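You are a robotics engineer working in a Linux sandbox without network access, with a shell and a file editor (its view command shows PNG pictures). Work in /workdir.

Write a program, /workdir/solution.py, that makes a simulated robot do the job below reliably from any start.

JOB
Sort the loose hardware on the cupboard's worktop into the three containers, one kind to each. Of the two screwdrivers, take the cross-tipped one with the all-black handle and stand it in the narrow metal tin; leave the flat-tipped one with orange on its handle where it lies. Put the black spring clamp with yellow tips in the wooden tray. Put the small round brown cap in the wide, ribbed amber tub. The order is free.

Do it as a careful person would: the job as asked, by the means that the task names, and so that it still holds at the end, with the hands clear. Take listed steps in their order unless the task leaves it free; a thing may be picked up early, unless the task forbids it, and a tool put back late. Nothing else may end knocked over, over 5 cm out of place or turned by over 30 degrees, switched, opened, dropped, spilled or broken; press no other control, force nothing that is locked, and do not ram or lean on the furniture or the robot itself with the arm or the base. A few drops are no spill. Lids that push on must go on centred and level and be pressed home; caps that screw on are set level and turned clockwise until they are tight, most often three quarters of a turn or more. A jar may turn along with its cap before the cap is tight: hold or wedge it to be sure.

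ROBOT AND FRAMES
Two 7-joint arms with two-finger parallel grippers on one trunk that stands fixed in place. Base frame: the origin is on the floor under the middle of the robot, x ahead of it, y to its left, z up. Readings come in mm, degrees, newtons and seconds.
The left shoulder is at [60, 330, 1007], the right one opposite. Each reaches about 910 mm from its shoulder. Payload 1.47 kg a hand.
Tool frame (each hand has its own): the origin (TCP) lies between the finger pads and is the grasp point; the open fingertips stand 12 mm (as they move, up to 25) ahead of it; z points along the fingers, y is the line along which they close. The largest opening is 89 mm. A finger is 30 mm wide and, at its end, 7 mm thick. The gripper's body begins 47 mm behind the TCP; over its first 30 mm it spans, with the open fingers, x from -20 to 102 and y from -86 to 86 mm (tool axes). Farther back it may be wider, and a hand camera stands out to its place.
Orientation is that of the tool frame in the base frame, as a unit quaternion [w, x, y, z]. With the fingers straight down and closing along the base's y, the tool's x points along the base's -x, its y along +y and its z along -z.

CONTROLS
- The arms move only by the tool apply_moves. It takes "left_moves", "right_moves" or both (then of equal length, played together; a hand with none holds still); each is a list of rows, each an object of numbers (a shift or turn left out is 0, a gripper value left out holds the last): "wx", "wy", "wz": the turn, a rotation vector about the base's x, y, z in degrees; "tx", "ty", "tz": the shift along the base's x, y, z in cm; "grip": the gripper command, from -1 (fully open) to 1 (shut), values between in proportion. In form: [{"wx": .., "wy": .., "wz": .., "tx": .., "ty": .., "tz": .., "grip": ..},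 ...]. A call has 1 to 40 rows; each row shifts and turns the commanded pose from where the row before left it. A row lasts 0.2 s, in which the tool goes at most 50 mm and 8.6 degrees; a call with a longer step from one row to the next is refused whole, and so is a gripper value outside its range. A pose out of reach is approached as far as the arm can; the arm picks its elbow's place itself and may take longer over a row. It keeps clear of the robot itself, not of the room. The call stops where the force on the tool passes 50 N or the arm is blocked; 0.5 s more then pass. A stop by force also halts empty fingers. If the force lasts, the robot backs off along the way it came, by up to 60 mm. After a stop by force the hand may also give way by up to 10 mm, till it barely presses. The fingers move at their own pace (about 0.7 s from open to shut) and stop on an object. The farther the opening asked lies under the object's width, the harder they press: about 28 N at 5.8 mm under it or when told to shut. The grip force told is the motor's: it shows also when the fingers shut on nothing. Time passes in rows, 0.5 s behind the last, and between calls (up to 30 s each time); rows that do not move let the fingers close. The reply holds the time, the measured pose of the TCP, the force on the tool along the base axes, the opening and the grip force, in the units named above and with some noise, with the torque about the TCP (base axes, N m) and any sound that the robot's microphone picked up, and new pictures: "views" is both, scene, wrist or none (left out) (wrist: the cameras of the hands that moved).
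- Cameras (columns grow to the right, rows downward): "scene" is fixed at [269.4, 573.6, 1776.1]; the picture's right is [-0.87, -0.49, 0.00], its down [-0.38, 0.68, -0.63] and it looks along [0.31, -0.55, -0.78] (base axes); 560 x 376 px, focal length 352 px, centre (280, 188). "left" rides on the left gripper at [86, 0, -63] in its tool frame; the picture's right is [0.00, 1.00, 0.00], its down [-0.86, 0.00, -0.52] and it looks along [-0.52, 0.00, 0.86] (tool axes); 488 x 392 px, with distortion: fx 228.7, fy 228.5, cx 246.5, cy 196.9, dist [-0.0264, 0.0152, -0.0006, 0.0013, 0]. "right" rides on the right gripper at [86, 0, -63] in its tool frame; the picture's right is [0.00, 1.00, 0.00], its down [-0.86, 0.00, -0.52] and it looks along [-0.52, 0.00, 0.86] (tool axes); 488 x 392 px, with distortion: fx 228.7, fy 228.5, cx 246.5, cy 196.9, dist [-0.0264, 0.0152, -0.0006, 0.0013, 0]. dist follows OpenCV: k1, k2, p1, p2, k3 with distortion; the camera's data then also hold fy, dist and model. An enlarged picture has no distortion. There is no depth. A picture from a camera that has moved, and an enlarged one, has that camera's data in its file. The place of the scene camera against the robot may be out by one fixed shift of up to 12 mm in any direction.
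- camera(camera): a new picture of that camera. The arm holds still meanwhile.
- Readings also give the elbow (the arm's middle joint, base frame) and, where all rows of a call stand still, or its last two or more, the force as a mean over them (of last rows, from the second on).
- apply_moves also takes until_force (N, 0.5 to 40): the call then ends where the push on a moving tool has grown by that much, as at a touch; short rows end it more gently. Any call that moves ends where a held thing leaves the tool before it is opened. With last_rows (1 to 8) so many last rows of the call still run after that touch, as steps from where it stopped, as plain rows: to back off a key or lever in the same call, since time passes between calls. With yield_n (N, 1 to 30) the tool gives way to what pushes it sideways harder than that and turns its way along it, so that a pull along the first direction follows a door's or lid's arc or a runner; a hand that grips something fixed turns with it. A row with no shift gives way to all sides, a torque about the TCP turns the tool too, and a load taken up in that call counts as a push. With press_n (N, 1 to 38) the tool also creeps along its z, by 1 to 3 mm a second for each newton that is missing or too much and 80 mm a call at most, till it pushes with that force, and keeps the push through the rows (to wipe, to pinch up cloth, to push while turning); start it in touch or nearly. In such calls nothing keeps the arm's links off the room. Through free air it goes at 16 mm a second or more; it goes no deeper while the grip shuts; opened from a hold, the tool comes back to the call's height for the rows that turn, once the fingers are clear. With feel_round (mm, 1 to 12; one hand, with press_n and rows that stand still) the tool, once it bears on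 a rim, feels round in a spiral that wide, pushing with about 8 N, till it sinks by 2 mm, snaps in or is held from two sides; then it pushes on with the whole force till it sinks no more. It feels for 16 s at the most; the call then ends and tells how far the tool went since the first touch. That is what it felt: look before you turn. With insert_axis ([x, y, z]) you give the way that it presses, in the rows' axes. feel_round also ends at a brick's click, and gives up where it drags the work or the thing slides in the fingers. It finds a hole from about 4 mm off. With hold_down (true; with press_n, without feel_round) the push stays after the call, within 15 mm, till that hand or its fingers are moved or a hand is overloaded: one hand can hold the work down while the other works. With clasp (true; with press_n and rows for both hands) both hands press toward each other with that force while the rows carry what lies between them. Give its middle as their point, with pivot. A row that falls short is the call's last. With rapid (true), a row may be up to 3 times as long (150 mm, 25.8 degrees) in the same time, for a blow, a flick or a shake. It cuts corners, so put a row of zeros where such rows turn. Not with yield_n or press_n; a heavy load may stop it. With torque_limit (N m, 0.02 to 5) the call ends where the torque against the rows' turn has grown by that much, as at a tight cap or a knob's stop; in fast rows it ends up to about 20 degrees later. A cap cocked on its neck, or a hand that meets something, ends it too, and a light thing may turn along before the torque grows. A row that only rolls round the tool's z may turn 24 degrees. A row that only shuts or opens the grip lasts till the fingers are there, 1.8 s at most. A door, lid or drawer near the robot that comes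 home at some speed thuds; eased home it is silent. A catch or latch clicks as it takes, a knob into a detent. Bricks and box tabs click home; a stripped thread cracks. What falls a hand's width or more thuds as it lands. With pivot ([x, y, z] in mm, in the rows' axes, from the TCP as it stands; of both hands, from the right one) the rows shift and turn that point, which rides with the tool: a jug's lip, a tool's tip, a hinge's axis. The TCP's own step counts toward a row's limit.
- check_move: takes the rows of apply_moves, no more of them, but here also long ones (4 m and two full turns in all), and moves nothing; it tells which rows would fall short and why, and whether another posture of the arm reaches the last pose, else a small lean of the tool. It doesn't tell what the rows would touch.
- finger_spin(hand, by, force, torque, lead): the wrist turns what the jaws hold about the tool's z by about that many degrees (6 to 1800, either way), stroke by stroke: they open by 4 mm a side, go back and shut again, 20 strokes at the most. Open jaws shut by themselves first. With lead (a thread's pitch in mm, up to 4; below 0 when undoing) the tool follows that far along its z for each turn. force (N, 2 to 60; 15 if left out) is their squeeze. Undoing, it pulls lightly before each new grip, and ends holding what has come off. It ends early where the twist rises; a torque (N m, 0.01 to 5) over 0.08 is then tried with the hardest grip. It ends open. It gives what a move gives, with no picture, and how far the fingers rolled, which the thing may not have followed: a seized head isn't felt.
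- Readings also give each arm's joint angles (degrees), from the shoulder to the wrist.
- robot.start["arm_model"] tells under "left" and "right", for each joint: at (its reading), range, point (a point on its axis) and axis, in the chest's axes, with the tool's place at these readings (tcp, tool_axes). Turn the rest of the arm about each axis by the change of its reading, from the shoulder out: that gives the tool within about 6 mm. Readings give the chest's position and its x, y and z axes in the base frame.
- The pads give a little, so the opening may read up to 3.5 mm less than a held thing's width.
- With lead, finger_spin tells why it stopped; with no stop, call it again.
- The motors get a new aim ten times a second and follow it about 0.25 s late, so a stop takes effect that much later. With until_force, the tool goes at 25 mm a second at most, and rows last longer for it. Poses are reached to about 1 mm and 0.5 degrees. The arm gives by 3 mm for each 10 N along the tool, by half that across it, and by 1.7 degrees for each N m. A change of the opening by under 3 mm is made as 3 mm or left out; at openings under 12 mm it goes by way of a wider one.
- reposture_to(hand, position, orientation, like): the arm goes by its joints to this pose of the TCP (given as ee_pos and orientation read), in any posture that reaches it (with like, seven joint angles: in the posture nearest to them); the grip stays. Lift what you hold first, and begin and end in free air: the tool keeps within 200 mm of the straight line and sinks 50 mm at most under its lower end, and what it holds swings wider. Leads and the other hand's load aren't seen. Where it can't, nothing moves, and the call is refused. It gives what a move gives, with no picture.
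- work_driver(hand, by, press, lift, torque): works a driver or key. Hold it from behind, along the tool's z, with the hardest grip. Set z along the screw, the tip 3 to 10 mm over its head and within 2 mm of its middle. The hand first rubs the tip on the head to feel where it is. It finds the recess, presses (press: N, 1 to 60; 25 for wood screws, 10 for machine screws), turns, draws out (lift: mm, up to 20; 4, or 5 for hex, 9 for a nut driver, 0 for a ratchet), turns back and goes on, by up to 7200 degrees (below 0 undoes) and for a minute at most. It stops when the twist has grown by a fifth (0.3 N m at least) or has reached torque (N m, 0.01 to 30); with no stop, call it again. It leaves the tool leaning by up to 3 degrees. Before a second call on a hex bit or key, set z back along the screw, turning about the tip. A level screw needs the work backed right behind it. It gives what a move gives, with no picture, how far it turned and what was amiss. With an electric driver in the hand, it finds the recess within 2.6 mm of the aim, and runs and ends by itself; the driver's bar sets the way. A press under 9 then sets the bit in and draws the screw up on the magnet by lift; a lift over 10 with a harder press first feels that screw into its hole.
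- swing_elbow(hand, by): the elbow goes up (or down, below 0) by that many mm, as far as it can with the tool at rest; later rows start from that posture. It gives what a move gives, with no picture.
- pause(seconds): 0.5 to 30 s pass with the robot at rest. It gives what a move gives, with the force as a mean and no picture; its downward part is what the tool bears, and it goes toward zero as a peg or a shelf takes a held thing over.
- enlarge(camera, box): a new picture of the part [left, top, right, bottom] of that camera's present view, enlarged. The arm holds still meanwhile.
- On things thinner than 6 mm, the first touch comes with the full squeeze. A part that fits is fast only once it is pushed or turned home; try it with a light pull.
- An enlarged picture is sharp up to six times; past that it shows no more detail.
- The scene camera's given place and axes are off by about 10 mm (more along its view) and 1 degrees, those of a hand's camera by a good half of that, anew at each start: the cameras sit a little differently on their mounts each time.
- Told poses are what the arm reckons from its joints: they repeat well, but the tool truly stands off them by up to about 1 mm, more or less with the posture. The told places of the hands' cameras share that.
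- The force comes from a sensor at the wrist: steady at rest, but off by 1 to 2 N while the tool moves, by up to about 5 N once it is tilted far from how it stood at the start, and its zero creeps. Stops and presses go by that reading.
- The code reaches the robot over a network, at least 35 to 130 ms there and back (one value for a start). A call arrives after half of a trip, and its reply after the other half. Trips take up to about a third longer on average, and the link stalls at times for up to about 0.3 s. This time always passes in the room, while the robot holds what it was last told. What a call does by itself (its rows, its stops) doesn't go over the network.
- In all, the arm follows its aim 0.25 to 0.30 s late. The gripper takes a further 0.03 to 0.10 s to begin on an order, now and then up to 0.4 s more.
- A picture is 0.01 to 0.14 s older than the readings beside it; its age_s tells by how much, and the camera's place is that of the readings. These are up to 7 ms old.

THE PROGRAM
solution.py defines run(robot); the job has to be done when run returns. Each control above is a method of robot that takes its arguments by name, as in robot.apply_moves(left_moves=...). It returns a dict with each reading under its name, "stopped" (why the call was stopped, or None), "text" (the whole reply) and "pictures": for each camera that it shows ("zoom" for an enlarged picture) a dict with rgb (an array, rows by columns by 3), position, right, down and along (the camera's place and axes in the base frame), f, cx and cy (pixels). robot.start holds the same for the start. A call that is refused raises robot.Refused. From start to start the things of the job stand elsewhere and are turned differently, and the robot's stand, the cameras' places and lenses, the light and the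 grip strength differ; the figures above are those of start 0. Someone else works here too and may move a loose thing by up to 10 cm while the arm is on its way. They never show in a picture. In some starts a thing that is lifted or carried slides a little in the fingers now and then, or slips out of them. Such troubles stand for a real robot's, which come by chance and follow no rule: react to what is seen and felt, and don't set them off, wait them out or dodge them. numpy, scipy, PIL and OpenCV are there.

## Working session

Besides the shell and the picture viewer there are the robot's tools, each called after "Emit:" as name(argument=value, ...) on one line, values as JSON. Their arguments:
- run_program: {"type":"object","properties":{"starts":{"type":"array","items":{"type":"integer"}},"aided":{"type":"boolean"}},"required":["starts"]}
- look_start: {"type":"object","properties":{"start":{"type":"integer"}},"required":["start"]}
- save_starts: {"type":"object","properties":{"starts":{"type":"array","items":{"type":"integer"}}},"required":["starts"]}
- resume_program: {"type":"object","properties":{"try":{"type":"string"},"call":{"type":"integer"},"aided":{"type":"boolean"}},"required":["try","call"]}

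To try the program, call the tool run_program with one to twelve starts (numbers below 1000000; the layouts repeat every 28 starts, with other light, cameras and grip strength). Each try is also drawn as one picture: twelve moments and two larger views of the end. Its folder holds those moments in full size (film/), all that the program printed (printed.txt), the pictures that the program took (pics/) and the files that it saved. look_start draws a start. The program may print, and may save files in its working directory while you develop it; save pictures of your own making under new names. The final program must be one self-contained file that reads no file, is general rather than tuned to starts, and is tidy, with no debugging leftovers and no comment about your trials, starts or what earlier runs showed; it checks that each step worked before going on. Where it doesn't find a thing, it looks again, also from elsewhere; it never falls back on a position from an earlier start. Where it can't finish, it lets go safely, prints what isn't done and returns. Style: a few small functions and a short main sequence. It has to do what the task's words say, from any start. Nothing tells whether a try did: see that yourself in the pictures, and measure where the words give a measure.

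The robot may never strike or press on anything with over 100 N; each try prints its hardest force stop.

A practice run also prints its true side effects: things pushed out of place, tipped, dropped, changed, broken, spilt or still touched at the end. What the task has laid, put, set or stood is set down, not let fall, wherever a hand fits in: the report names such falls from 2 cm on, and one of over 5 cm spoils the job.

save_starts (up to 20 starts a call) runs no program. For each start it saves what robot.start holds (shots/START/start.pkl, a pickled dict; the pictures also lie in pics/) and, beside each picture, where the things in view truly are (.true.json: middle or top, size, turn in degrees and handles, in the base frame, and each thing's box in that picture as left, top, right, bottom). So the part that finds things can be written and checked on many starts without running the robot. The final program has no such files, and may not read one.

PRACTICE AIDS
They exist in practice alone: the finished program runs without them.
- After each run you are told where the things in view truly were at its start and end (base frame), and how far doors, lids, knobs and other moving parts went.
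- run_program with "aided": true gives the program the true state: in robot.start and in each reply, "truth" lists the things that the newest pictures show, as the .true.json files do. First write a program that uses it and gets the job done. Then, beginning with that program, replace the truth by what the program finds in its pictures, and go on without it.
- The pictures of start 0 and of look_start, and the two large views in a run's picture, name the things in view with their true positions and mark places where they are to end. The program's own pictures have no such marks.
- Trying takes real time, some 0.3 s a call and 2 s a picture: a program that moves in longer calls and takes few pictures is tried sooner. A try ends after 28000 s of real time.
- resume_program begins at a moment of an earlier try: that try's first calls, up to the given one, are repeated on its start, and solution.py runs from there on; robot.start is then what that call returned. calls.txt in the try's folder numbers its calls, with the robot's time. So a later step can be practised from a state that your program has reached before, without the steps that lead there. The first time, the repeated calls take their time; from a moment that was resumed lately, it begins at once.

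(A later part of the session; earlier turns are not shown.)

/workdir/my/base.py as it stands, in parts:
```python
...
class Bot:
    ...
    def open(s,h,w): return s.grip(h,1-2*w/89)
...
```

```bash
cd /workdir && sed -n 330,720p solution.py
```

```text
                    "steel": [turned((0, 3), (98, 3))]},
    "cap": {"red-brown": [wall(*MIDDLE, 19, 16)]},
}
LOOKS["handle"] = {"black": LOOKS["screwdriver"]["black"]}
LOOSE = ("tub", "tray", "tin", "clamp", "flat screwdriver", "screwdriver", "cap")
ROUND = ("tub", "tin", "cap")


def gaps(points, things):
    """For each wall of the things, how far the points are beside it, above it and below it."""
    for name, frame in things.items():
        local = frame.inverse()(points)
        for a, b, half, height in SOLIDS[name]:
            span, offset = np.subtract(b, a), local[:, :2] - a
            along = np.clip(offset @ span / max(span @ span, 1), 0, 1)
            yield np.linalg.norm(offset - along[:, None] * span, axis=1) - half, local[:, 2] - height, -local[:, 2]


def clearance(points, things):
    """The least distance from these points to any of the things; below 0 where they overlap."""
    return min((np.max(gap, axis=0).min() for gap in gaps(points, things)), default=np.inf)


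def solid_points(name):
    """Points round a thing, in its own frame."""
    return np.vstack([line((*a, z), (*b, z), 6) + rim for a, b, half, height in SOLIDS[name]
                      for z in (0, height) for rim in ring(half, 0, 6)])


def without(things, *names):
    return {name: frame for name, frame in things.items() if name not in names}


def solid_pieces(things):
    return [frame(wall(*solid)) for name, frame in things.items() for solid in SOLIDS[name]]


def tipped(name, frame, roll, pitch):
    """The thing at this place, tipped so and touching the worktop."""
    axes, shape = turn(roll, pitch, frame.yaw), solid_points(name)
    x, y, _ = frame(shape).mean(axis=0) - axes @ shape.mean(axis=0)
    return Frame(np.array([x, y, WORKTOP - (shape @ axes[2]).min()]), axes)


# ---------------------------------------------------------------- pictures

def ramp(value, low, high):
    return np.clip((value - low) / (high - low), 0, 1)


def blur(image, sigma):
    return cv2.GaussianBlur(image, (0, 0), sigma)


def paint(image, pixels, value):
    if len(pixels) > 2:
        cv2.fillConvexPoly(image, cv2.convexHull(np.round(16 * pixels).astype(np.int32)), value, cv2.LINE_8, 4)


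def silhouette(outlines, shape):
    """A picture that is 1 inside the convex hulls of these sets of pixels."""
    mask = np.zeros(shape, np.uint8)
    for pixels in outlines:
        paint(mask, pixels, 1)
    return mask.astype(np.float32)


def in_front(corners, near=3.0):
    """The corners of what is left of a convex piece, given in a camera's frame, when all behind the lens is cut off."""
    front, back = corners[corners[:, 2] > near], corners[corners[:, 2] <= near]
    span = back[:, None] - front
    return np.vstack([front, *(front + span * (near - front[:, 2:]) / span[..., 2:])])


def surround_contrast(image, seen, sigma):
    """How much each pixel stands out from those around it, as far as they are seen."""
    return seen * (image - blur(image * seen, sigma) / (blur(seen, sigma) + 1e-3))


MAP_STEP = 3.0
MAP_CORNER = np.array([330.0, -480.0])


def map_points(z, step=MAP_STEP):
    """A level grid over the space in front of the robot."""
    x, y = np.meshgrid(np.arange(0, 700, step), np.arange(0, 1040, step), indexing="ij")
    return np.dstack([x + MAP_CORNER[0], y + MAP_CORNER[1], np.full(x.shape, z)])


class View:
    """A picture from a hand's camera, sorted into colours by comparing it with the worktop's wood."""

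    def __init__(self, picture, hand, robot_parts):
        self.hand, self.robot_parts = hand, robot_parts
        self.told = Frame(np.array(picture["position"]), np.c_[picture["right"], picture["down"], picture["along"]])
        self.focal, self.centre = picture["f"], np.array([picture["cx"], picture["cy"]]) - 0.5
        logs = np.log(blur(picture["rgb"].astype(np.float32), 0.8) + 4)
        light, tint = logs.mean(axis=2), logs[..., :2] - logs[..., 1:]
        if hand.wood_tint is None:
            hand.wood_tint = np.nanmedian(self.sample(tint, map_points(WORKTOP)[65:165, 50:270], np.nan), axis=(0, 1))
        red, gold = np.moveaxis(tint - hand.wood_tint, 2, 0)
        woody = (abs(red) < 0.06) & (abs(gold) < 0.1) & (light > np.median(light))
        self.light = light - (np.median(light[woody]) if woody.mean() > 0.02 else np.percentile(light, 90))
        self.colours = {
            "wood": ((abs(red) < 0.07) & (abs(gold) < 0.13) & (self.light > -0.6)).astype(np.float32),
            "steel": (ramp(-red - gold, 0, 0.25) + ramp(-self.light, 0, 0.8)) / 2,
            "black": ramp(-self.light, 0.35, 0.8) * ramp(-red - gold, -0.08, 0.08),
            "brown": ramp(red + gold, 0.08, 0.24),
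            "red-brown": ramp(red, 0.02, 0.3),
            "yellow": ramp(gold - red, 0.12, 0.35),
            "orange": ramp(red, 0.22, 0.38),
        }

    def camera(self, mount_error=None):
        return self.told @ small_move(self.hand.mount_error if mount_error is None else mount_error)

    def project(self, local):
        return self.centre + self.focal * local[..., :2] / np.maximum(local[..., 2:], 3)

    def pixels(self, points):
        return self.project(self.camera().inverse()(points))

    def on_worktop(self, pixels, mount_error):
        pos, axes = self.camera(mount_error)
        rays = np.c_[(pixels - self.centre) / self.focal, np.ones(len(pixels))] @ axes.T
        return pos + rays * (WORKTOP - pos[2]) / rays[:, 2:]

    def sample(self, image, points, outside=0.0):
        return cv2.remap(image, self.pixels(points).astype(np.float32), None, cv2.INTER_LINEAR, borderValue=(outside,) * 4)

    def seen(self, others):
        """1 where neither the robot nor any of these other things is in the picture."""
        to_camera = self.camera().inverse()
        pieces = [in_front(to_camera(piece)) for piece in self.robot_parts + solid_pieces(others)]
        hidden = silhouette(map(self.project, pieces), self.light.shape)
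        return 1 - cv2.dilate(hidden, np.ones((5, 5)))


def grain_matches(a, b, reach, step=1.5, half=14):
    """Pixels of two views that show the same patch of wood grain."""
    points, grains, bare = map_points(WORKTOP, step), [], True
    for view in (a, b):
        light = view.sample(view.light, points)
        grains.append(blur(light, 1) - blur(light, 4))
        bare &= ndimage.minimum_filter(view.sample(view.colours["wood"], points) > 0.9, 41, mode="constant")
    here, there = [], []
    for i, j in 12 * np.argwhere(bare[::12, ::12]):
        patch, area = (cv2.getRectSubPix(grain, (2 * r + 1,) * 2, (float(j), float(i))) for grain, r in zip(grains, (half, half + reach)))
        likeness = cv2.matchTemplate(area, patch, cv2.TM_CCOEFF_NORMED)
        p, q = np.unravel_index(likeness.argmax(), likeness.shape)
        if likeness[p, q] > 0.65 and 0 < min(p, q) and max(p, q) < 2 * reach:
            peak = [k + (w - u) / (4 * v - 2 * u - 2 * w) for k, (u, v, w) in ((p, likeness[p - 1:p + 2, q]), (q, likeness[p, q - 1:q + 2]))]
            here.append(points[i, j])
            there.append(points[i, j] + step * np.array([peak[0] - reach, peak[1] - reach, 0]))
    return a.pixels(np.reshape(here, (-1, 3))), b.pixels(np.reshape(there, (-1, 3)))


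def calibrate(hand, views):
    """Find how the camera really sits on the hand: then the wood grain of all its views lines up."""
    def misfit(error):
        gaps = [(a.on_worktop(u, error) - b.on_worktop(v, error))[:, :2].ravel() for a, b, u, v in matches]
        return np.concatenate(gaps + [error / [5, 5, 5, 0.5, 0.5, 0.5]])

    for reach in (14, 4):
        matches = [(a, b, *grain_matches(a, b, reach)) for a, b in combinations(views, 2)]
        for loss in ("soft_l1", "cauchy"):
            hand.mount_error = least_squares(misfit, hand.mount_error, loss=loss, f_scale=0.6).x


# ---------------------------------------------------------------- finding the things

Sighting = namedtuple("Sighting", "frame score share")  # score: 1 for a perfect likeness; share: how much of it is seen
LYING, PINCHED = [0, 1, 5], [0, 2, 4]  # which of the three shifts and three turns a thing can make
PROPPED = {"clamp": [0, 1, 2, 3, 4, 5], "screwdriver": [0, 1, 2, 4, 5]}
ON_EDGE = (90, 10)  # the clamp's roll and pitch
TIPPINGS = {"clamp": [(45, 7), (-45, 7), ON_EDGE, (0, 20), (0, -20)], "screwdriver": [(0, 15), (0, -15)]}  # first guesses


class Patch:
    """The part of a view round a thing, at a scale that shows outlines as sharp as `detail` mm."""
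    SIGMA = 5

    def __init__(self, view, seen, name, frame, detail):
        self.view, self.looks, self.to_camera = view, LOOKS[name], view.camera().inverse()
        local = self.to_camera(frame(np.vstack(sum(self.looks.values(), []))))
        self.depth, self.share = np.median(local[:, 2]), 0.0
        self.zoom = self.SIGMA * self.depth / (detail * view.focal)
        low, high = (np.clip(f(view.project(local), axis=0), -300, 800) * self.zoom for f in (np.min, np.max))
        if local[:, 2].min() < 20 or view.sample(seen, frame(np.vstack(sum(self.looks.values(), [])))[None]).max() < 0.1:
            return
        self.corner, size = low - 5 * self.SIGMA, np.ceil(high - low + 10 * self.SIGMA).astype(int)
        self.seen = self.cut(seen, size)
        self.contrast = {colour: surround_contrast(self.cut(view.colours[colour], size), self.seen, self.SIGMA) for colour in self.looks}
        drawn = sum(self.draw(frame).values())
        outline = cv2.morphologyEx(np.minimum(drawn, 1), cv2.MORPH_GRADIENT, np.ones((3, 3)))
        self.share = np.vdot(outline, self.seen) / (outline.sum() + 1)

    def cut(self, image, size):
        image = blur(image, 0.4 / self.zoom) if self.zoom < 0.8 else image
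        return cv2.warpAffine(image, np.c_[self.zoom * np.eye(2), -self.corner], tuple(size))

    def draw(self, frame):
        """Where each colour of the thing shows, nearer pieces hiding farther ones."""
        to_camera, labels = self.to_camera @ frame, np.zeros(self.seen.shape, np.uint8)
        pieces = [(to_camera(piece), label) for label, pieces in enumerate(self.looks.values(), 1) for piece in pieces]
        for piece, label in sorted(pieces, key=lambda entry: -np.linalg.norm(entry[0].mean(axis=0))):
            paint(labels, self.view.project(piece) * self.zoom - self.corner, label)
        return {colour: np.float32(labels == label) for label, colour in enumerate(self.looks, 1)}

    def likeness(self, frame):
        return sum(np.vdot(mask, self.contrast[colour]) for colour, mask in self.draw(frame).items())

    def moments(self, frame):
        """For each colour, the sums for correlating the thing's own contrast with the picture's near it."""
        drawn, sums = self.draw(frame), []
        around = blur(sum(drawn.values()), self.SIGMA) > 0.02
        for colour, mask in drawn.items():
            near = around & (blur(drawn["black"], self.SIGMA) < 0.02) if colour == "steel" else around
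            own, shown = (blur(image, self.SIGMA / 2)[near] for image in (surround_contrast(mask, self.seen, self.SIGMA), self.contrast[colour]))
            sums.append([own @ shown, own @ own, shown @ shown])
        return np.array(sums)


def fit(name, frame, views, others, freedom=LYING, axes=None):
    """Shift and turn the thing, along these axes or level ones, until its outlines lie on those in the views."""
    axes = turn(z=frame.yaw) if axes is None else axes
    freedom = [axis for axis in freedom if axis != 5 or name not in ROUND]
    seen = [view.seen(others) for view in views]

    def patches(detail):
        usable = [p for p in (Patch(view, part, name, frame, detail) for view, part in zip(views, seen)) if p.share > 0.2]
        return sorted(usable, key=lambda p: p.depth / p.share)[:4]

    def moved(steps):
        return Frame(frame.pos, axes) @ small_move(steps @ np.eye(6)[freedom]) @ Frame(np.zeros(3), axes.T @ frame.axes)

    for detail in (9, 3.5):
        best = patches(detail)
        if best:
            simplex = np.eye(len(freedom) + 1, len(freedom), -1) * 0.7 * detail
            frame = moved(minimize(lambda steps: -sum(p.likeness(moved(steps)) / p.depth for p in best), simplex[0], method="Nelder-Mead",
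                                   options={"initial_simplex": simplex, "xatol": detail / 15, "fatol": np.inf}).x)
    best = patches(6)
    if not best:
        return Sighting(frame, 0.0, 0.0)
    both, own, shown = sum(p.moments(frame) for p in best).T
    correlations = np.maximum(both / np.sqrt(own * (shown + 0.02 * own) + 1e-6), 0)
    return Sighting(frame, correlations.prod() ** (1 / len(correlations)), max(p.share for p in best))


def likely_places(name, views, others, stance, near=None, count=8):
    """The frames, shifted and turned from this stance, at which the thing looks most like a map made from the views."""
    looks = {colour: [stance(piece) for piece in pieces] for colour, pieces in LOOKS[name].items()}
    top = np.vstack(sum(looks.values(), []))[:, 2].max()
    points = map_points(top if name in FLOOR else 0.6 * top + 0.4 * WORKTOP)
    weights = [view.sample(view.seen(others), points) for view in views]
    maps = {colour: sum(w * view.sample(view.colours[colour], points) for view, w in zip(views, weights)) / (sum(weights) + 1e-3)
            for colour in [*looks, "wood"]}
    contrast = {colour: surround_contrast(maps[colour], np.minimum(sum(weights), 1), 3) for colour in looks}

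    def match(yaw):
        masks = {colour: silhouette([lying(0, 0, yaw)(piece)[:, 1::-1] / MAP_STEP + 48 for piece in pieces], (97, 97))
                 for colour, pieces in looks.items()}
        parts = {colour: cv2.filter2D(contrast[colour], -1, mask, borderType=cv2.BORDER_CONSTANT) for colour, mask in masks.items()}
        shaft = parts.pop("steel", 0)
        return np.maximum([*parts.values()], 0).prod(axis=0) ** (1 / len(parts)) + shaft

    yaws = [0] if name in ROUND else range(0, 360, 8)
    scores = np.array([match(yaw) for yaw in yaws])
    allowed = blur(maps["wood"], 25) > 0.1 if near is None else np.linalg.norm((points - near)[..., :2], axis=2) < 65
    best = scores.max(axis=0) * allowed
    peaks = np.argwhere((best == ndimage.maximum_filter(best, 15)) & (best > 0.55 * best.max()))
    return [lying(*points[i, j, :2], yaws[scores[:, i, j].argmax()], 0) @ stance
            for i, j in sorted(peaks, key=lambda peak: -best[tuple(peak)])[:count]]


def most_alike(sightings):
    return max(sightings, key=lambda sighting: sighting.score, default=Sighting(None, 0.0, 0.0))


def room_around(name, frame, others):
    return clearance(frame(solid_points(name)), others)


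def locate(name, frame, views, others, floor=WORKTOP):
    """Fit the thing near this frame: lying flat or, if that looks more like it, on its edge or propped on a neighbour."""
    flat = fit(name, lying(*frame.pos[:2], frame.yaw, floor), views, others)
    if name not in PROPPED:
        return flat
    room = room_around(name, flat.frame, others)
    guesses = [frame] if frame.axes[2, 2] < 0.999 else []
    if room < 15 and flat.score < 0.8 or name == "clamp" and flat.score < 0.55:
        guesses += [tipped(name, flat.frame, *angles) for angles in TIPPINGS[name]]
    propped = most_alike(fit(name, guess, views, others, PROPPED[name]) for guess in guesses)
    return propped if propped.score > flat.score + (0.06 if room > -4 else 0) else flat


def amount(colour, points, views, others):
    """How much of this colour the views show at these points, from 0 to 1."""
    seen = [view.sample(view.seen(others), points[None]) for view in views]
    return sum(np.vdot(part, view.sample(view.colours[colour], points[None])) for view, part in zip(views, seen)) / (np.sum(seen) + 1e-3)


def is_black_screwdriver(sighting, views, others):
    """Tell it from the one with orange on its handle, and from dark edges: there is wood beside its shaft and behind its butt."""
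    def share(colours, a, b):
        points = sighting.frame(line((*a, SHAFT_HEIGHT), (*b, SHAFT_HEIGHT), 30))
        return sum(amount(colour, points, views, others) for colour in colours)

    around = [((12, 8), (50, 8)), ((12, -8), (50, -8)), ((-118, -8), (-118, 8))]
    on_wood = np.median([share(("wood", "brown"), *ends) for ends in around]) > 0.5
    return share(("orange",), (-106, 0), (30, 0)) < 0.12 and (on_wood or sighting.score > 0.7)


def search(name, views, others, floor=WORKTOP, near=None):
    """The best sighting of the thing anywhere in these views, or only near a place."""
    found, flat = [], lying(0, 0, 0, floor)
    for stance in [flat] + [tipped(name, flat, *ON_EDGE)] * (name == "clamp"):
        if most_alike(found).score < 0.6:
            sightings = [locate(name, frame, views, others, floor) for frame in likely_places(name, views, others, stance, near)]
            found += [s for s in sightings if s.share > 0.5 and (name != "screwdriver" or is_black_screwdriver(s, views, others))]
    return most_alike(found)


def floor_is_covered(tin, views):
    """Whether something dark hides the tin's shiny floor in these views from above."""
    floor, lights = tin(np.vstack([ring(radius, FLOOR["tin"]) for radius in (4, 9, 14, 19)])), []
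    for view in views:
        rays = view.camera().pos - floor
        at_rim = floor + rays * DEPTH["tin"] / rays[:, 2:]
        lights.extend(view.sample(view.light, floor[None])[0, np.linalg.norm((at_rim - tin.pos)[:, :2], axis=1) < 25])
    return len(lights) > 0 and np.mean(lights) < -0.83


# ---------------------------------------------------------------- room for the hand

MARGIN = 22.0  # kept between a travelling hand, with its load, and everything else
NO_LOAD = np.empty((0, 3))


def free_route(hand, things, goal, load=NO_LOAD, lowest=0.0):
    """Poses from the hand's place to one over the goal, each lifted just enough to pass over the things."""
    start, shape = hand.pose, np.vstack([hand_points(hand.opening), load])
    poses, route = [start], []
    if goal.tilt - start.tilt > 60:  # turning first keeps the wrist from flipping over as it comes in line with the forearm
        poses += hand.between(start, Pose(0.7 * start.pos + 0.3 * goal.pos, goal.yaw, start.tilt + 20), step=30)
    poses += hand.between(poses[-1], goal, step=30)
    for t, pose in zip(np.linspace(0, 1, len(poses)), poses):
        pose = hand.within_reach(pose.raised_to(max(start.pos[2] + t**3 * (goal.pos[2] - start.pos[2]), lowest)))
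        points = pose.frame(shape)
        lifts = [(MARGIN - above - 3 * np.maximum(beside - MARGIN, 0)).max() for beside, above, _ in gaps(points, things)]
        route.append(hand.within_reach(pose.moved(max(0, WORKTOP + MARGIN - points[:, 2].min(), *lifts) * UP)))
    return route


# ---------------------------------------------------------------- choosing a grasp

Grasp = namedtuple("Grasp", "pose width cost")
Plan = namedtuple("Plan", "job hand grasp opening place")
HOVER = 100.0


def pinch(point, yaw, tilt, width, cost, floor):
    """The grasp whose pads meet this point, with the closed fingertips just over the floor."""
    lean = np.radians(tilt)
    z = floor + 2.5 + finger_reach(width) * np.cos(lean) + 14 * abs(np.sin(lean))
    pos = point - (z - point[2]) * np.tan(lean) * heading(yaw)
    return Grasp(Pose(np.array([*pos[:2], z]), yaw, tilt), width, cost)


def cap_grasps(cap):
    for yaw, tilt in product(range(-180, 180, 15), (17, 21, 25, 29)):
        yield pinch(cap((0, 0, 9)) + 4 * heading(yaw), yaw, tilt, 38, (tilt - 17) / 2, cap.pos[2])


def clamp_grasps(clamp):
    """Across the body near the pivot, or else on one of the two handles or on the jaws."""
    spots = [(4, 0, 0, 58, 0), (18, 0, 0, 56, 3), (-44, 32, -12, 20, 20), (-44, -32, 12, 20, 20), (46, 0, 0, 50, 30)]
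    flat, on_edge, _ = abs(heading(clamp.roll))
    for (x, y, angle, width, cost), flip, tilt in product(spots, (0, 180), (0, 12, 24, 36, -12)):
        point = clamp((x, y, 12))
        floor = max(point[2] - 12 - width * on_edge / 3, WORKTOP)
        yield pinch(point, clamp.yaw + angle * flat + flip, tilt, width * flat + 18 * on_edge, cost + abs(tilt - 12) / 8, floor)


def screwdriver_grasps(driver):
    """On the shaft, so that the handle can go all the way down into the tin, but near the handle, lest that sags."""
    for x, tilt in product((20, 30, 40), (-16, -8, 0)):
        point = driver((x, 0, SHAFT_HEIGHT))
        yield pinch(point, driver.yaw, driver.pitch + tilt, 6, (x - 20) / 4 + (tilt + 16) / 6, point[2] - SHAFT_HEIGHT)
```

```bash
cd /workdir && sed -n 720,1117p solution.py
```

```text
def handle_grasps(driver):
    """On the screwdriver's handle, which does for laying it elsewhere."""
    for x, flip, tilt in product((-50, -70, -88), (0, 180), (0, 15, 30, -15)):
        point = driver((x, 0, SHAFT_HEIGHT))
        yield pinch(point, driver.yaw + flip, tilt, 32, abs(x + 50) / 10 + abs(tilt) / 10, point[2] - SHAFT_HEIGHT + 3)


# ---------------------------------------------------------------- choosing how to set down

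def level_tilt(held):
    """The tool's tilt at which the held thing is level, as it lay."""
    x, _, z = max(held.axes.T[:2], key=lambda axis: abs(axis[0]))
    return np.degrees(np.arctan(z / x))


def laying(held, yaw, slant, shape, spot):
    """The tool pose that turns the held thing to this yaw, this far from level, and rests its shape on the spot."""
    pose = Pose(np.zeros(3), 0, level_tilt(held) + slant)
    pose = pose._replace(yaw=yaw - (pose.frame @ held).yaw)
    x, y, z = (pose.frame @ held)(shape).T
    return pose.moved(spot - (x.mean(), y.mean(), z.min()))


def tub_places(hand, tub, held):
    """The hand only fits with its widest part in the tub's middle and its camera over the rim."""
    for swing, slant in product((0, 20, -20), (0, 4)):
        pose = Pose(tub((0, 0, 105)), hand.arm_bearing(tub.pos) + swing, min(level_tilt(held) + slant, 30))
        along, depth = pose.frame.axes[:, 2], pose.frame(held.pos)[2] - tub.pos[2] - FLOOR["tub"]
        yield pose.moved(-along * depth / along[2]), abs(swing) / 10 + 2 * slant


def tray_places(hand, tray, held):
    """The clamp lies level, about along the tray and in its middle."""
    shape = solid_points("clamp")
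    for flip, swing, slant, nearer in product((0, 180), (0, 12, -12, 24, -24), (0, 5), (0, 9, 18)):
        spot = tray((0, 0, FLOOR["tray"])) - nearer * heading(hand.arm_bearing(tray.pos))
        pose = laying(held, tray.yaw + flip + swing, slant, shape, spot)
        room = clearance((pose.frame @ held)(shape), {"tray": tray})
        if room > 6:
            yield pose, max(16 - room, 0) / 4 + abs(swing) / 24 + 2 * slant


def tin_places(hand, tin, held):
    """The screwdriver stands upright on its butt in the tin's middle."""
    for swing in (0, 15, -15, 30, -30, 45, -45):
        pose = Pose(np.zeros(3), hand.arm_bearing(tin.pos) + swing, level_tilt(held) + 90)
        yield pose.moved(tin((0, 0, FLOOR["tin"])) - (pose.frame @ held)(BUTT)), abs(swing) / 15


def worktop_places(hand, spot, held):
    """The thing lies flat at this spot, either way round."""
    for flip in (0, 180):
        yield laying(held, spot.yaw + flip, 0, np.zeros((1, 3)), spot.pos), 0


Job = namedtuple("Job", "thing container grasps other_grasps places")
JOBS = [Job("clamp", "tray", clamp_grasps, clamp_grasps, tray_places),
        Job("cap", "tub", cap_grasps, cap_grasps, tub_places),
        Job("screwdriver", "tin", screwdriver_grasps, handle_grasps, tin_places)]


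def entry(job, place):
    """The pose from which the thing is lowered into its container, just over the rim."""
    axis = place.frame.axes[:, 2] if job.container == "tub" else -UP
    return place.moved(axis * (DEPTH.get(job.container, 10) + MARGIN + 3) / axis[2])


def strain(hand, *poses):
    """The cost of bringing the last joint or the stretch of the arm near its end."""
    twist, stretch = max(abs(hand.twist(pose)) for pose in poses), max(map(hand.stretch, poses))
    return max(twist - 60, 0) / 25 + max(stretch - 520, 0) / 30 + max(stretch - WRIST_REACH + 30, 0) / 3


def by_cost(options):
    return sorted(options, key=lambda option: option[0])


def ways_down(hand, job, things, held, opening, yaw):
    """The (cost, pose) pairs for setting the held thing down, the hand now facing yaw, the best one first."""
    others, shape = without(things, job.thing, "tub" if job.container == "tub" else None), hand_points(opening + 8)
    options = [(cost + strain(hand, pose, entry(job, pose)) + abs(wrap(pose.yaw - yaw)) / 60, pose)
               for pose, cost in job.places(hand, things[job.container], held) if hand.reaches(pose) and hand.reaches(entry(job, pose))]
    rooms = [(cost, pose, min(clearance(pose.frame(shape), others), pose.frame(shape[shape[:, 2] < -45])[:, 2].min() - WORKTOP - 10))
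             for cost, pose in by_cost(options)[:12]]
    return by_cost((cost + max(12 - room, 0), pose) for cost, pose, room in rooms if room > 0)


def plans(hands, job, things, failed):
    """All ways to do the job that leave the hand room, the best one first; grasps like those that failed come later."""
    thing, others, found = things[job.thing], without(things, job.thing), []
    for grasp in job.grasps(thing):
        able = [hand for hand in hands if hand.reaches(grasp.pose) and hand.reaches(grasp.pose.moved(HOVER * UP))]
        if not able:
            continue
        rooms, closed = [], clearance(grasp.pose.frame(hand_points(grasp.width)), others)
        for gap in (13, 9, 5):
            opening = min(grasp.width + 2 * gap, FULL_OPENING)
            points = grasp.pose.frame(hand_points(opening))
            rooms.append((min(closed, clearance(points, others), clearance(points, {job.thing: thing}) + 2), opening))
        room, opening = max(rooms)
        failures = sum(np.linalg.norm(pose.pos - grasp.pose.pos) < 9 and abs(wrap(pose.yaw - grasp.pose.yaw)) < 25 for pose in failed)
        for hand in able if room > 1 else []:
            for cost, place in ways_down(hand, job, things, grasp.pose.frame.inverse() @ thing, grasp.width, grasp.pose.yaw)[:1]:
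                cost += grasp.cost + strain(hand, grasp.pose) + 2 * max(8 - room, 0) + 8 * failures
                found.append((cost, Plan(job, hand, grasp, opening, place)))
    return [plan for _, plan in by_cost(found)]


# ---------------------------------------------------------------- keeping track of the worktop

ROUNDS, GOES = 2, 6  # every job gets this many goes in each round
LIKE = defaultdict(lambda: 0.42, {"cap": 0.52, "flat screwdriver": 0.3})  # the least score at which a thing counts as seen
SURVEY = [(670, 170, 440, 0, 31), (470, 220, 440, 0, 31), (600, 170, 350, -70, 31), (600, 170, 350, 60, 10)]
SURVEY_SHIFTS = [(0, 0, 0), (-50, 90, 0), (0, -90, 20)]


class Bench:
    """The two hands, and where they last saw each thing."""

    def __init__(self, robot):
        readings = dict(robot.start)
        self.hands = [Hand(robot, side, readings) for side in SHOULDER]
        self.things, self.first_places, self.put_away, self.failed_grasps = {}, {}, set(), []
        self.shifts = cycle(SURVEY_SHIFTS)

    def other(self, hand):
        return self.hands[hand is self.hands[0]]

    def knows(self, job):
        return job.thing in self.things and job.container in self.things

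    def park(self):
        for hand in self.hands:
            hand.park()

    def travel(self, hand, goal, load=NO_LOAD, exactly=True, then=()):
        """Go to the goal, or to a free pose near it, by the lowest route that the arm can follow and then go on from."""
        for lowest in WORKTOP + np.array([0, 150, 260]):
            route = free_route(hand, self.things, goal, load, lowest) + [goal] * exactly
            if hand.can_follow(*route, *then):
                return hand.move(*route)
        raise NoWay(f"the {hand.side} arm has no free way")

    def look(self, hand, pose=None):
        if pose:
            hand.rise()
            self.travel(hand, pose, exactly=False)
            hand.open_to(FULL_OPENING)
        picture = hand.call("enlarge", camera=hand.side, box=[0, 0, 488, 392])["pictures"]["zoom"]
        return View(picture, hand, [part for each in self.hands for part in each.parts()])

    def look_down(self, spot, offsets):
        """Look at this spot from places above it with the nearer hand, the other one out of the way."""
        hand = self.hands[int(spot[1] < 0)]
        self.other(hand).park()
        return [self.look(hand, camera_over(*spot[:2] + offset, WORKTOP + 340, hand.arm_bearing(spot) / 2)) for offset in offsets]

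    def look_across(self, hand, container, facing):
        """Look at a container from the side of the other hand, which works there."""
        target = self.things[container]((0, 0, 110))
        eye = target + 290 * heading(facing + 90 * hand.outward) - 50 * heading(facing) + 220 * UP
        return self.look(hand, camera_over(*eye, bearing(target - eye), LENS_TILT + 45))

    def survey(self):
        """Look over the whole worktop with both cameras, from other places each time."""
        views, shift = [], next(self.shifts)
        for hand in self.hands:
            self.other(hand).park()
            own = []
            for *eye, yaw, tilt in SURVEY:
                x, y, z = np.add(eye, shift)
                own.append(self.look(hand, camera_over(x, y * hand.outward, WORKTOP + z, yaw * hand.outward, tilt)))
            calibrate(hand, own)
            views += own
        self.update(views)

    def update(self, views, names=LOOSE, hiding=None):
        """Correct the places of these things; one that is not where it was is searched for, or else forgotten."""
        for name in (name for name in names if name not in self.put_away):
            others = {**without(self.things, name), **(hiding or {})}
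            if name in self.things:
                sighting = locate(name, self.things[name], views, others)
                if sighting.share < 0.5:
                    continue
            if name not in self.things or sighting.score < LIKE[name] + 0.15:
                known = [sighting] if name in self.things else []
                sighting = most_alike([*known, search(name, views, others)])
            if sighting.score > LIKE[name]:
                self.things[name] = sighting.frame
                self.first_places.setdefault(name, sighting.frame)
            else:
                self.things.pop(name, None)


# ---------------------------------------------------------------- the steps of a job

def look_closely(bench, job):
    """Look at the thing from above, from its sides too if it may be propped up, and again if it has moved."""
    sides = []
    for _ in range(4):
        before = bench.things[job.thing]
        bench.update(bench.look_down(before.pos, [(90, 0), *sides, (0, 0)]))
        if not bench.knows(job):
            return
        now = bench.things[job.thing]
        if not sides and job.thing in PROPPED and room_around(job.thing, now, without(bench.things, job.thing)) < 10:
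            sides = [(-40, 130), (-40, -130)]
        elif np.linalg.norm(now.pos - before.pos) < 30:
            return


def choose_plan(bench, job):
    """Choose how to put the thing away or, if it lies too awkwardly for that, how to lay it where it first lay."""
    things, first_place = bench.things, bench.first_places[job.thing]
    options = [job]
    if np.linalg.norm(things[job.thing].pos - first_place.pos) > 10:
        options.append(job._replace(container="first place", grasps=job.other_grasps, places=worktop_places))
    for option in options:
        for plan in plans(bench.hands, option, {**things, "first place": first_place}, bench.failed_grasps)[:12]:
            hover = plan.grasp.pose.moved(HOVER * UP)
            if plan.hand.can_follow(hover, plan.grasp.pose, hover, entry(option, plan.place), plan.place):
                return plan
    del things[job.thing]
    raise Setback(f"there is no room to take the {job.thing}")


def check_still_there(bench, hand, name):
    before = bench.things[name]
    now, score, share = fit(name, before, [bench.look(hand)], without(bench.things, name))
    shift = before.inverse()(now.pos) * ((0.5, 1, 1) if name == "screwdriver" else 1)  # its place along the shaft is hard to see
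    if share > 0.3 and (score < 0.25 or np.linalg.norm(shift) > 14 or abs(wrap(now.yaw - before.yaw)) > 10):
        raise Setback(f"the {name} is no longer where it lay")


def pick_up(bench, plan):
    """Close the fingers on the thing; returns its frame in the hand."""
    job, hand, grasp, *_ = plan
    bench.other(hand).park()
    hand.open_to(plan.opening)
    bench.travel(hand, grasp.pose.moved(HOVER * UP))
    check_still_there(bench, hand, job.thing)
    if hand.feel_toward(grasp.pose) > 8:
        raise Setback(f"the fingers met something on their way to the {job.thing}")
    check_still_there(bench, hand, job.thing)
    hand.open_to(0)
    thing = bench.things.pop(job.thing)
    if not hand.holding or abs(hand.opening - grasp.width) > 3 + grasp.width / 8 + 0.7 * abs(thing.roll):
        hand.open_to(plan.opening)
        raise Setback(f"the fingers did not close on the {job.thing}")
    return hand.frame.inverse() @ thing


def check_held(bench, job, hand, held, views):
    """Make sure that the hand still has the thing; returns its frame in the hand, where it may have slid."""
    if not hand.holding:
        raise Setback(f"the {job.thing} slipped out of the fingers")
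    if job.thing == "cap" or not views:
        return held
    part = "handle" if job.thing == "screwdriver" else job.thing
    dark_behind = {name: frame for name, frame in bench.things.items() if name == "tin"}
    for sag in (0, 10, -10, 20, -20, 30, 40):
        frame, score, _ = fit(part, hand.frame @ Frame(np.zeros(3), turn(y=sag)) @ held, views, dark_behind, PINCHED, hand.frame.axes)
        if score > LIKE[part]:
            return hand.frame.inverse() @ frame
    if job.thing == "screwdriver":
        raise Setback("the screwdriver is not seen in the fingers")
    return held


def carry_over(bench, job, hand, held):
    """Bring the thing over its container; returns the pose for setting it down."""
    if job.container in bench.things:
        for _, place in ways_down(hand, job, bench.things, held, hand.opening, hand.pose.yaw):
            with suppress(NoWay):
                bench.travel(hand, entry(job, place), held(solid_points(job.thing)), then=[place])
                return place
    raise Setback(f"the {job.container} is not in reach")


def line_up(bench, job, hand, held):
    """Look at the thing and its container, and correct, until they are in line; returns the pose for setting it down."""
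    place = carry_over(bench, job, hand, held)
    for _ in range(4):
        facing = place.yaw if job.container == "tin" else hand.arm_bearing(place.pos)
        views = [bench.look_across(bench.other(hand), job.container, facing), bench.look(hand)]
        held = check_held(bench, job, hand, held, views[:1] if job.container == "tin" else views)
        bench.update(views, [job.container], {job.thing: hand.frame @ held})
        seen_at = hand.frame(held.pos)
        place = carry_over(bench, job, hand, held)
        if np.linalg.norm(hand.frame(held.pos) - seen_at) < 10:
            return place
    raise Setback(f"the {job.thing} does not line up with the {job.container}")


def set_down(bench, job, hand, place):
    """Lower the thing until it rests in the container, let go and draw the hand out."""
    above = entry(job, place)
    down = (place.pos - above.pos) / np.linalg.norm(place.pos - above.pos)
    if hand.feel_toward(place.moved(25 * down), force=3) > 25 + 16 or not hand.holding:
        hand.follow(above, step=10)
        raise Setback(f"the {job.thing} did not come to rest in the {job.container}")
    hand.open_to(hand.opening + 8)
    if job.container == "tin":
        bench.things["standing screwdriver"] = bench.things["tin"]
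        hand.open_to(80)
        hand.follow(hand.pose.moved(-85 * heading(hand.pose.yaw)), step=10)
    else:
        hand.feel_toward(above, force=6)
    hand.rise()


def lies_within(name, frame, container, place):
    """Whether all of the thing is between the container's walls."""
    x, y, _ = abs(place.inverse()(frame(solid_points(name)))).T
    return max(x.max() - 97, y.max() - 77) < 8 if container == "tray" else np.hypot(x, y).max() < 92


def check_put_away(bench, job):
    """Look at the container, and note the thing as put away if it is in there."""
    bench.park()
    views = bench.look_down(bench.things[job.container].pos, [(-110, 0), (-50, 0)])
    name = "standing screwdriver" if job.container == "tin" else job.thing
    bench.things.pop(name, None)
    bench.update(views, [job.container])
    container = bench.things.get(job.container)
    if container is None:
        return
    if job.container == "tin":
        frame, inside = container, floor_is_covered(container, views)
    else:
        frame, score, _ = search(name, views, {}, WORKTOP + FLOOR[job.container], container.pos)
        inside = score > LIKE[name] and lies_within(name, frame, job.container, container)
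    if inside:
        bench.things[name] = frame
        bench.put_away.add(job.thing)


def lay_down(bench, plan, held, pose):
    """Lay the held thing on the worktop and let go."""
    hand = plan.hand
    with suppress(Setback):
        bench.travel(hand, pose.moved(35 * UP), held(solid_points(plan.job.thing)), exactly=False)
    if hand.holding:
        hand.feel_toward(hand.pose.raised_to(pose.pos[2] - 10), force=3)
        hand.open_to(plan.opening)


def move_thing(bench, job, plan):
    """Carry out the plan; a thing that cannot be put away is laid down again."""
    hand = plan.hand
    try:
        held = pick_up(bench, plan)
    except Setback:
        bench.failed_grasps.append(plan.grasp.pose)
        raise
    try:
        hand.move(hand.pose.moved(30 * UP), step=15)
        held = check_held(bench, job, hand, held, [bench.look(hand)] if job.thing == "clamp" else [])
        if plan.job is job:
            set_down(bench, job, hand, line_up(bench, job, hand, held))
        else:
            lay_down(bench, plan, held, plan.place)
    except Setback:
        if hand.holding:
            lay_down(bench, plan, held, plan.grasp.pose)
        raise


def do_job(bench, job):
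    """One go at getting the thing into its container."""
    bench.park()
    if not bench.knows(job):
        bench.survey()
    if bench.knows(job):
        look_closely(bench, job)
    if not bench.knows(job):
        raise Setback(f"the {job.thing} or the {job.container} was not found")
    move_thing(bench, job, choose_plan(bench, job))


def run(robot):
    bench, troubles = Bench(robot), {}
    for job in [job for _ in range(ROUNDS) for job in JOBS for _ in range(GOES)]:
        if job.thing in bench.put_away:
            continue
        try:
            do_job(bench, job)
        except Setback as setback:
            troubles[job.thing] = setback
        if job.thing not in bench.things and job.container in bench.things:
            with suppress(Setback):
                check_put_away(bench, job)
    bench.park()
    for job in JOBS:
        if job.thing not in bench.put_away:
            print(f"Not done: the {job.thing} is not in the {job.container} ({troubles.get(job.thing, 'it is not to be seen there')}).")
```

```bash
cd /workdir && cat my/ed.py; awk 'length>130{c++} END{print c" lines >130"}' solution.py; awk 'length>130{print FNR": "length}' solution.py | tr '\n' ' '; python3 - <<'E'
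import ast,re
src=open('solution.py').read()
t=ast.parse(src)
names=[]
for n in ast.walk(t):
    if isinstance(n,(ast.FunctionDef,ast.ClassDef)): names.append(n.name)
for n in t.body:
    if isinstance(n,ast.Assign):
        for x in ast.walk(n.targets[0]):
            if isinstance(x,ast.Name): names.append(x.id)
    if isinstance(n,(ast.Import,ast.ImportFrom)):
        names+= [a.asname or a.name for a in n.names]
print([n for n in set(names) if len(re.findall(r'\b'+n+r'\b',src))<2])
E
```

```text
import glob
SRC=sorted(glob.glob('/workdir/src/*.py'))
def rep(old,new):
    ps=[p for p in SRC if old in open(p).read()]
    assert len(ps)==1 and open(ps[0]).read().count(old)==1,(len(ps),old)
    s=open(ps[0]).read(); open(ps[0],'w').write(s.replace(old,new))
13 lines >130
324: 148 477: 138 481: 141 522: 137 548: 145 570: 138 593: 132 630: 137 803: 136 804: 133 822: 134 983: 134 1117: 136 ['__matmul__', 'run', '__call__']
```

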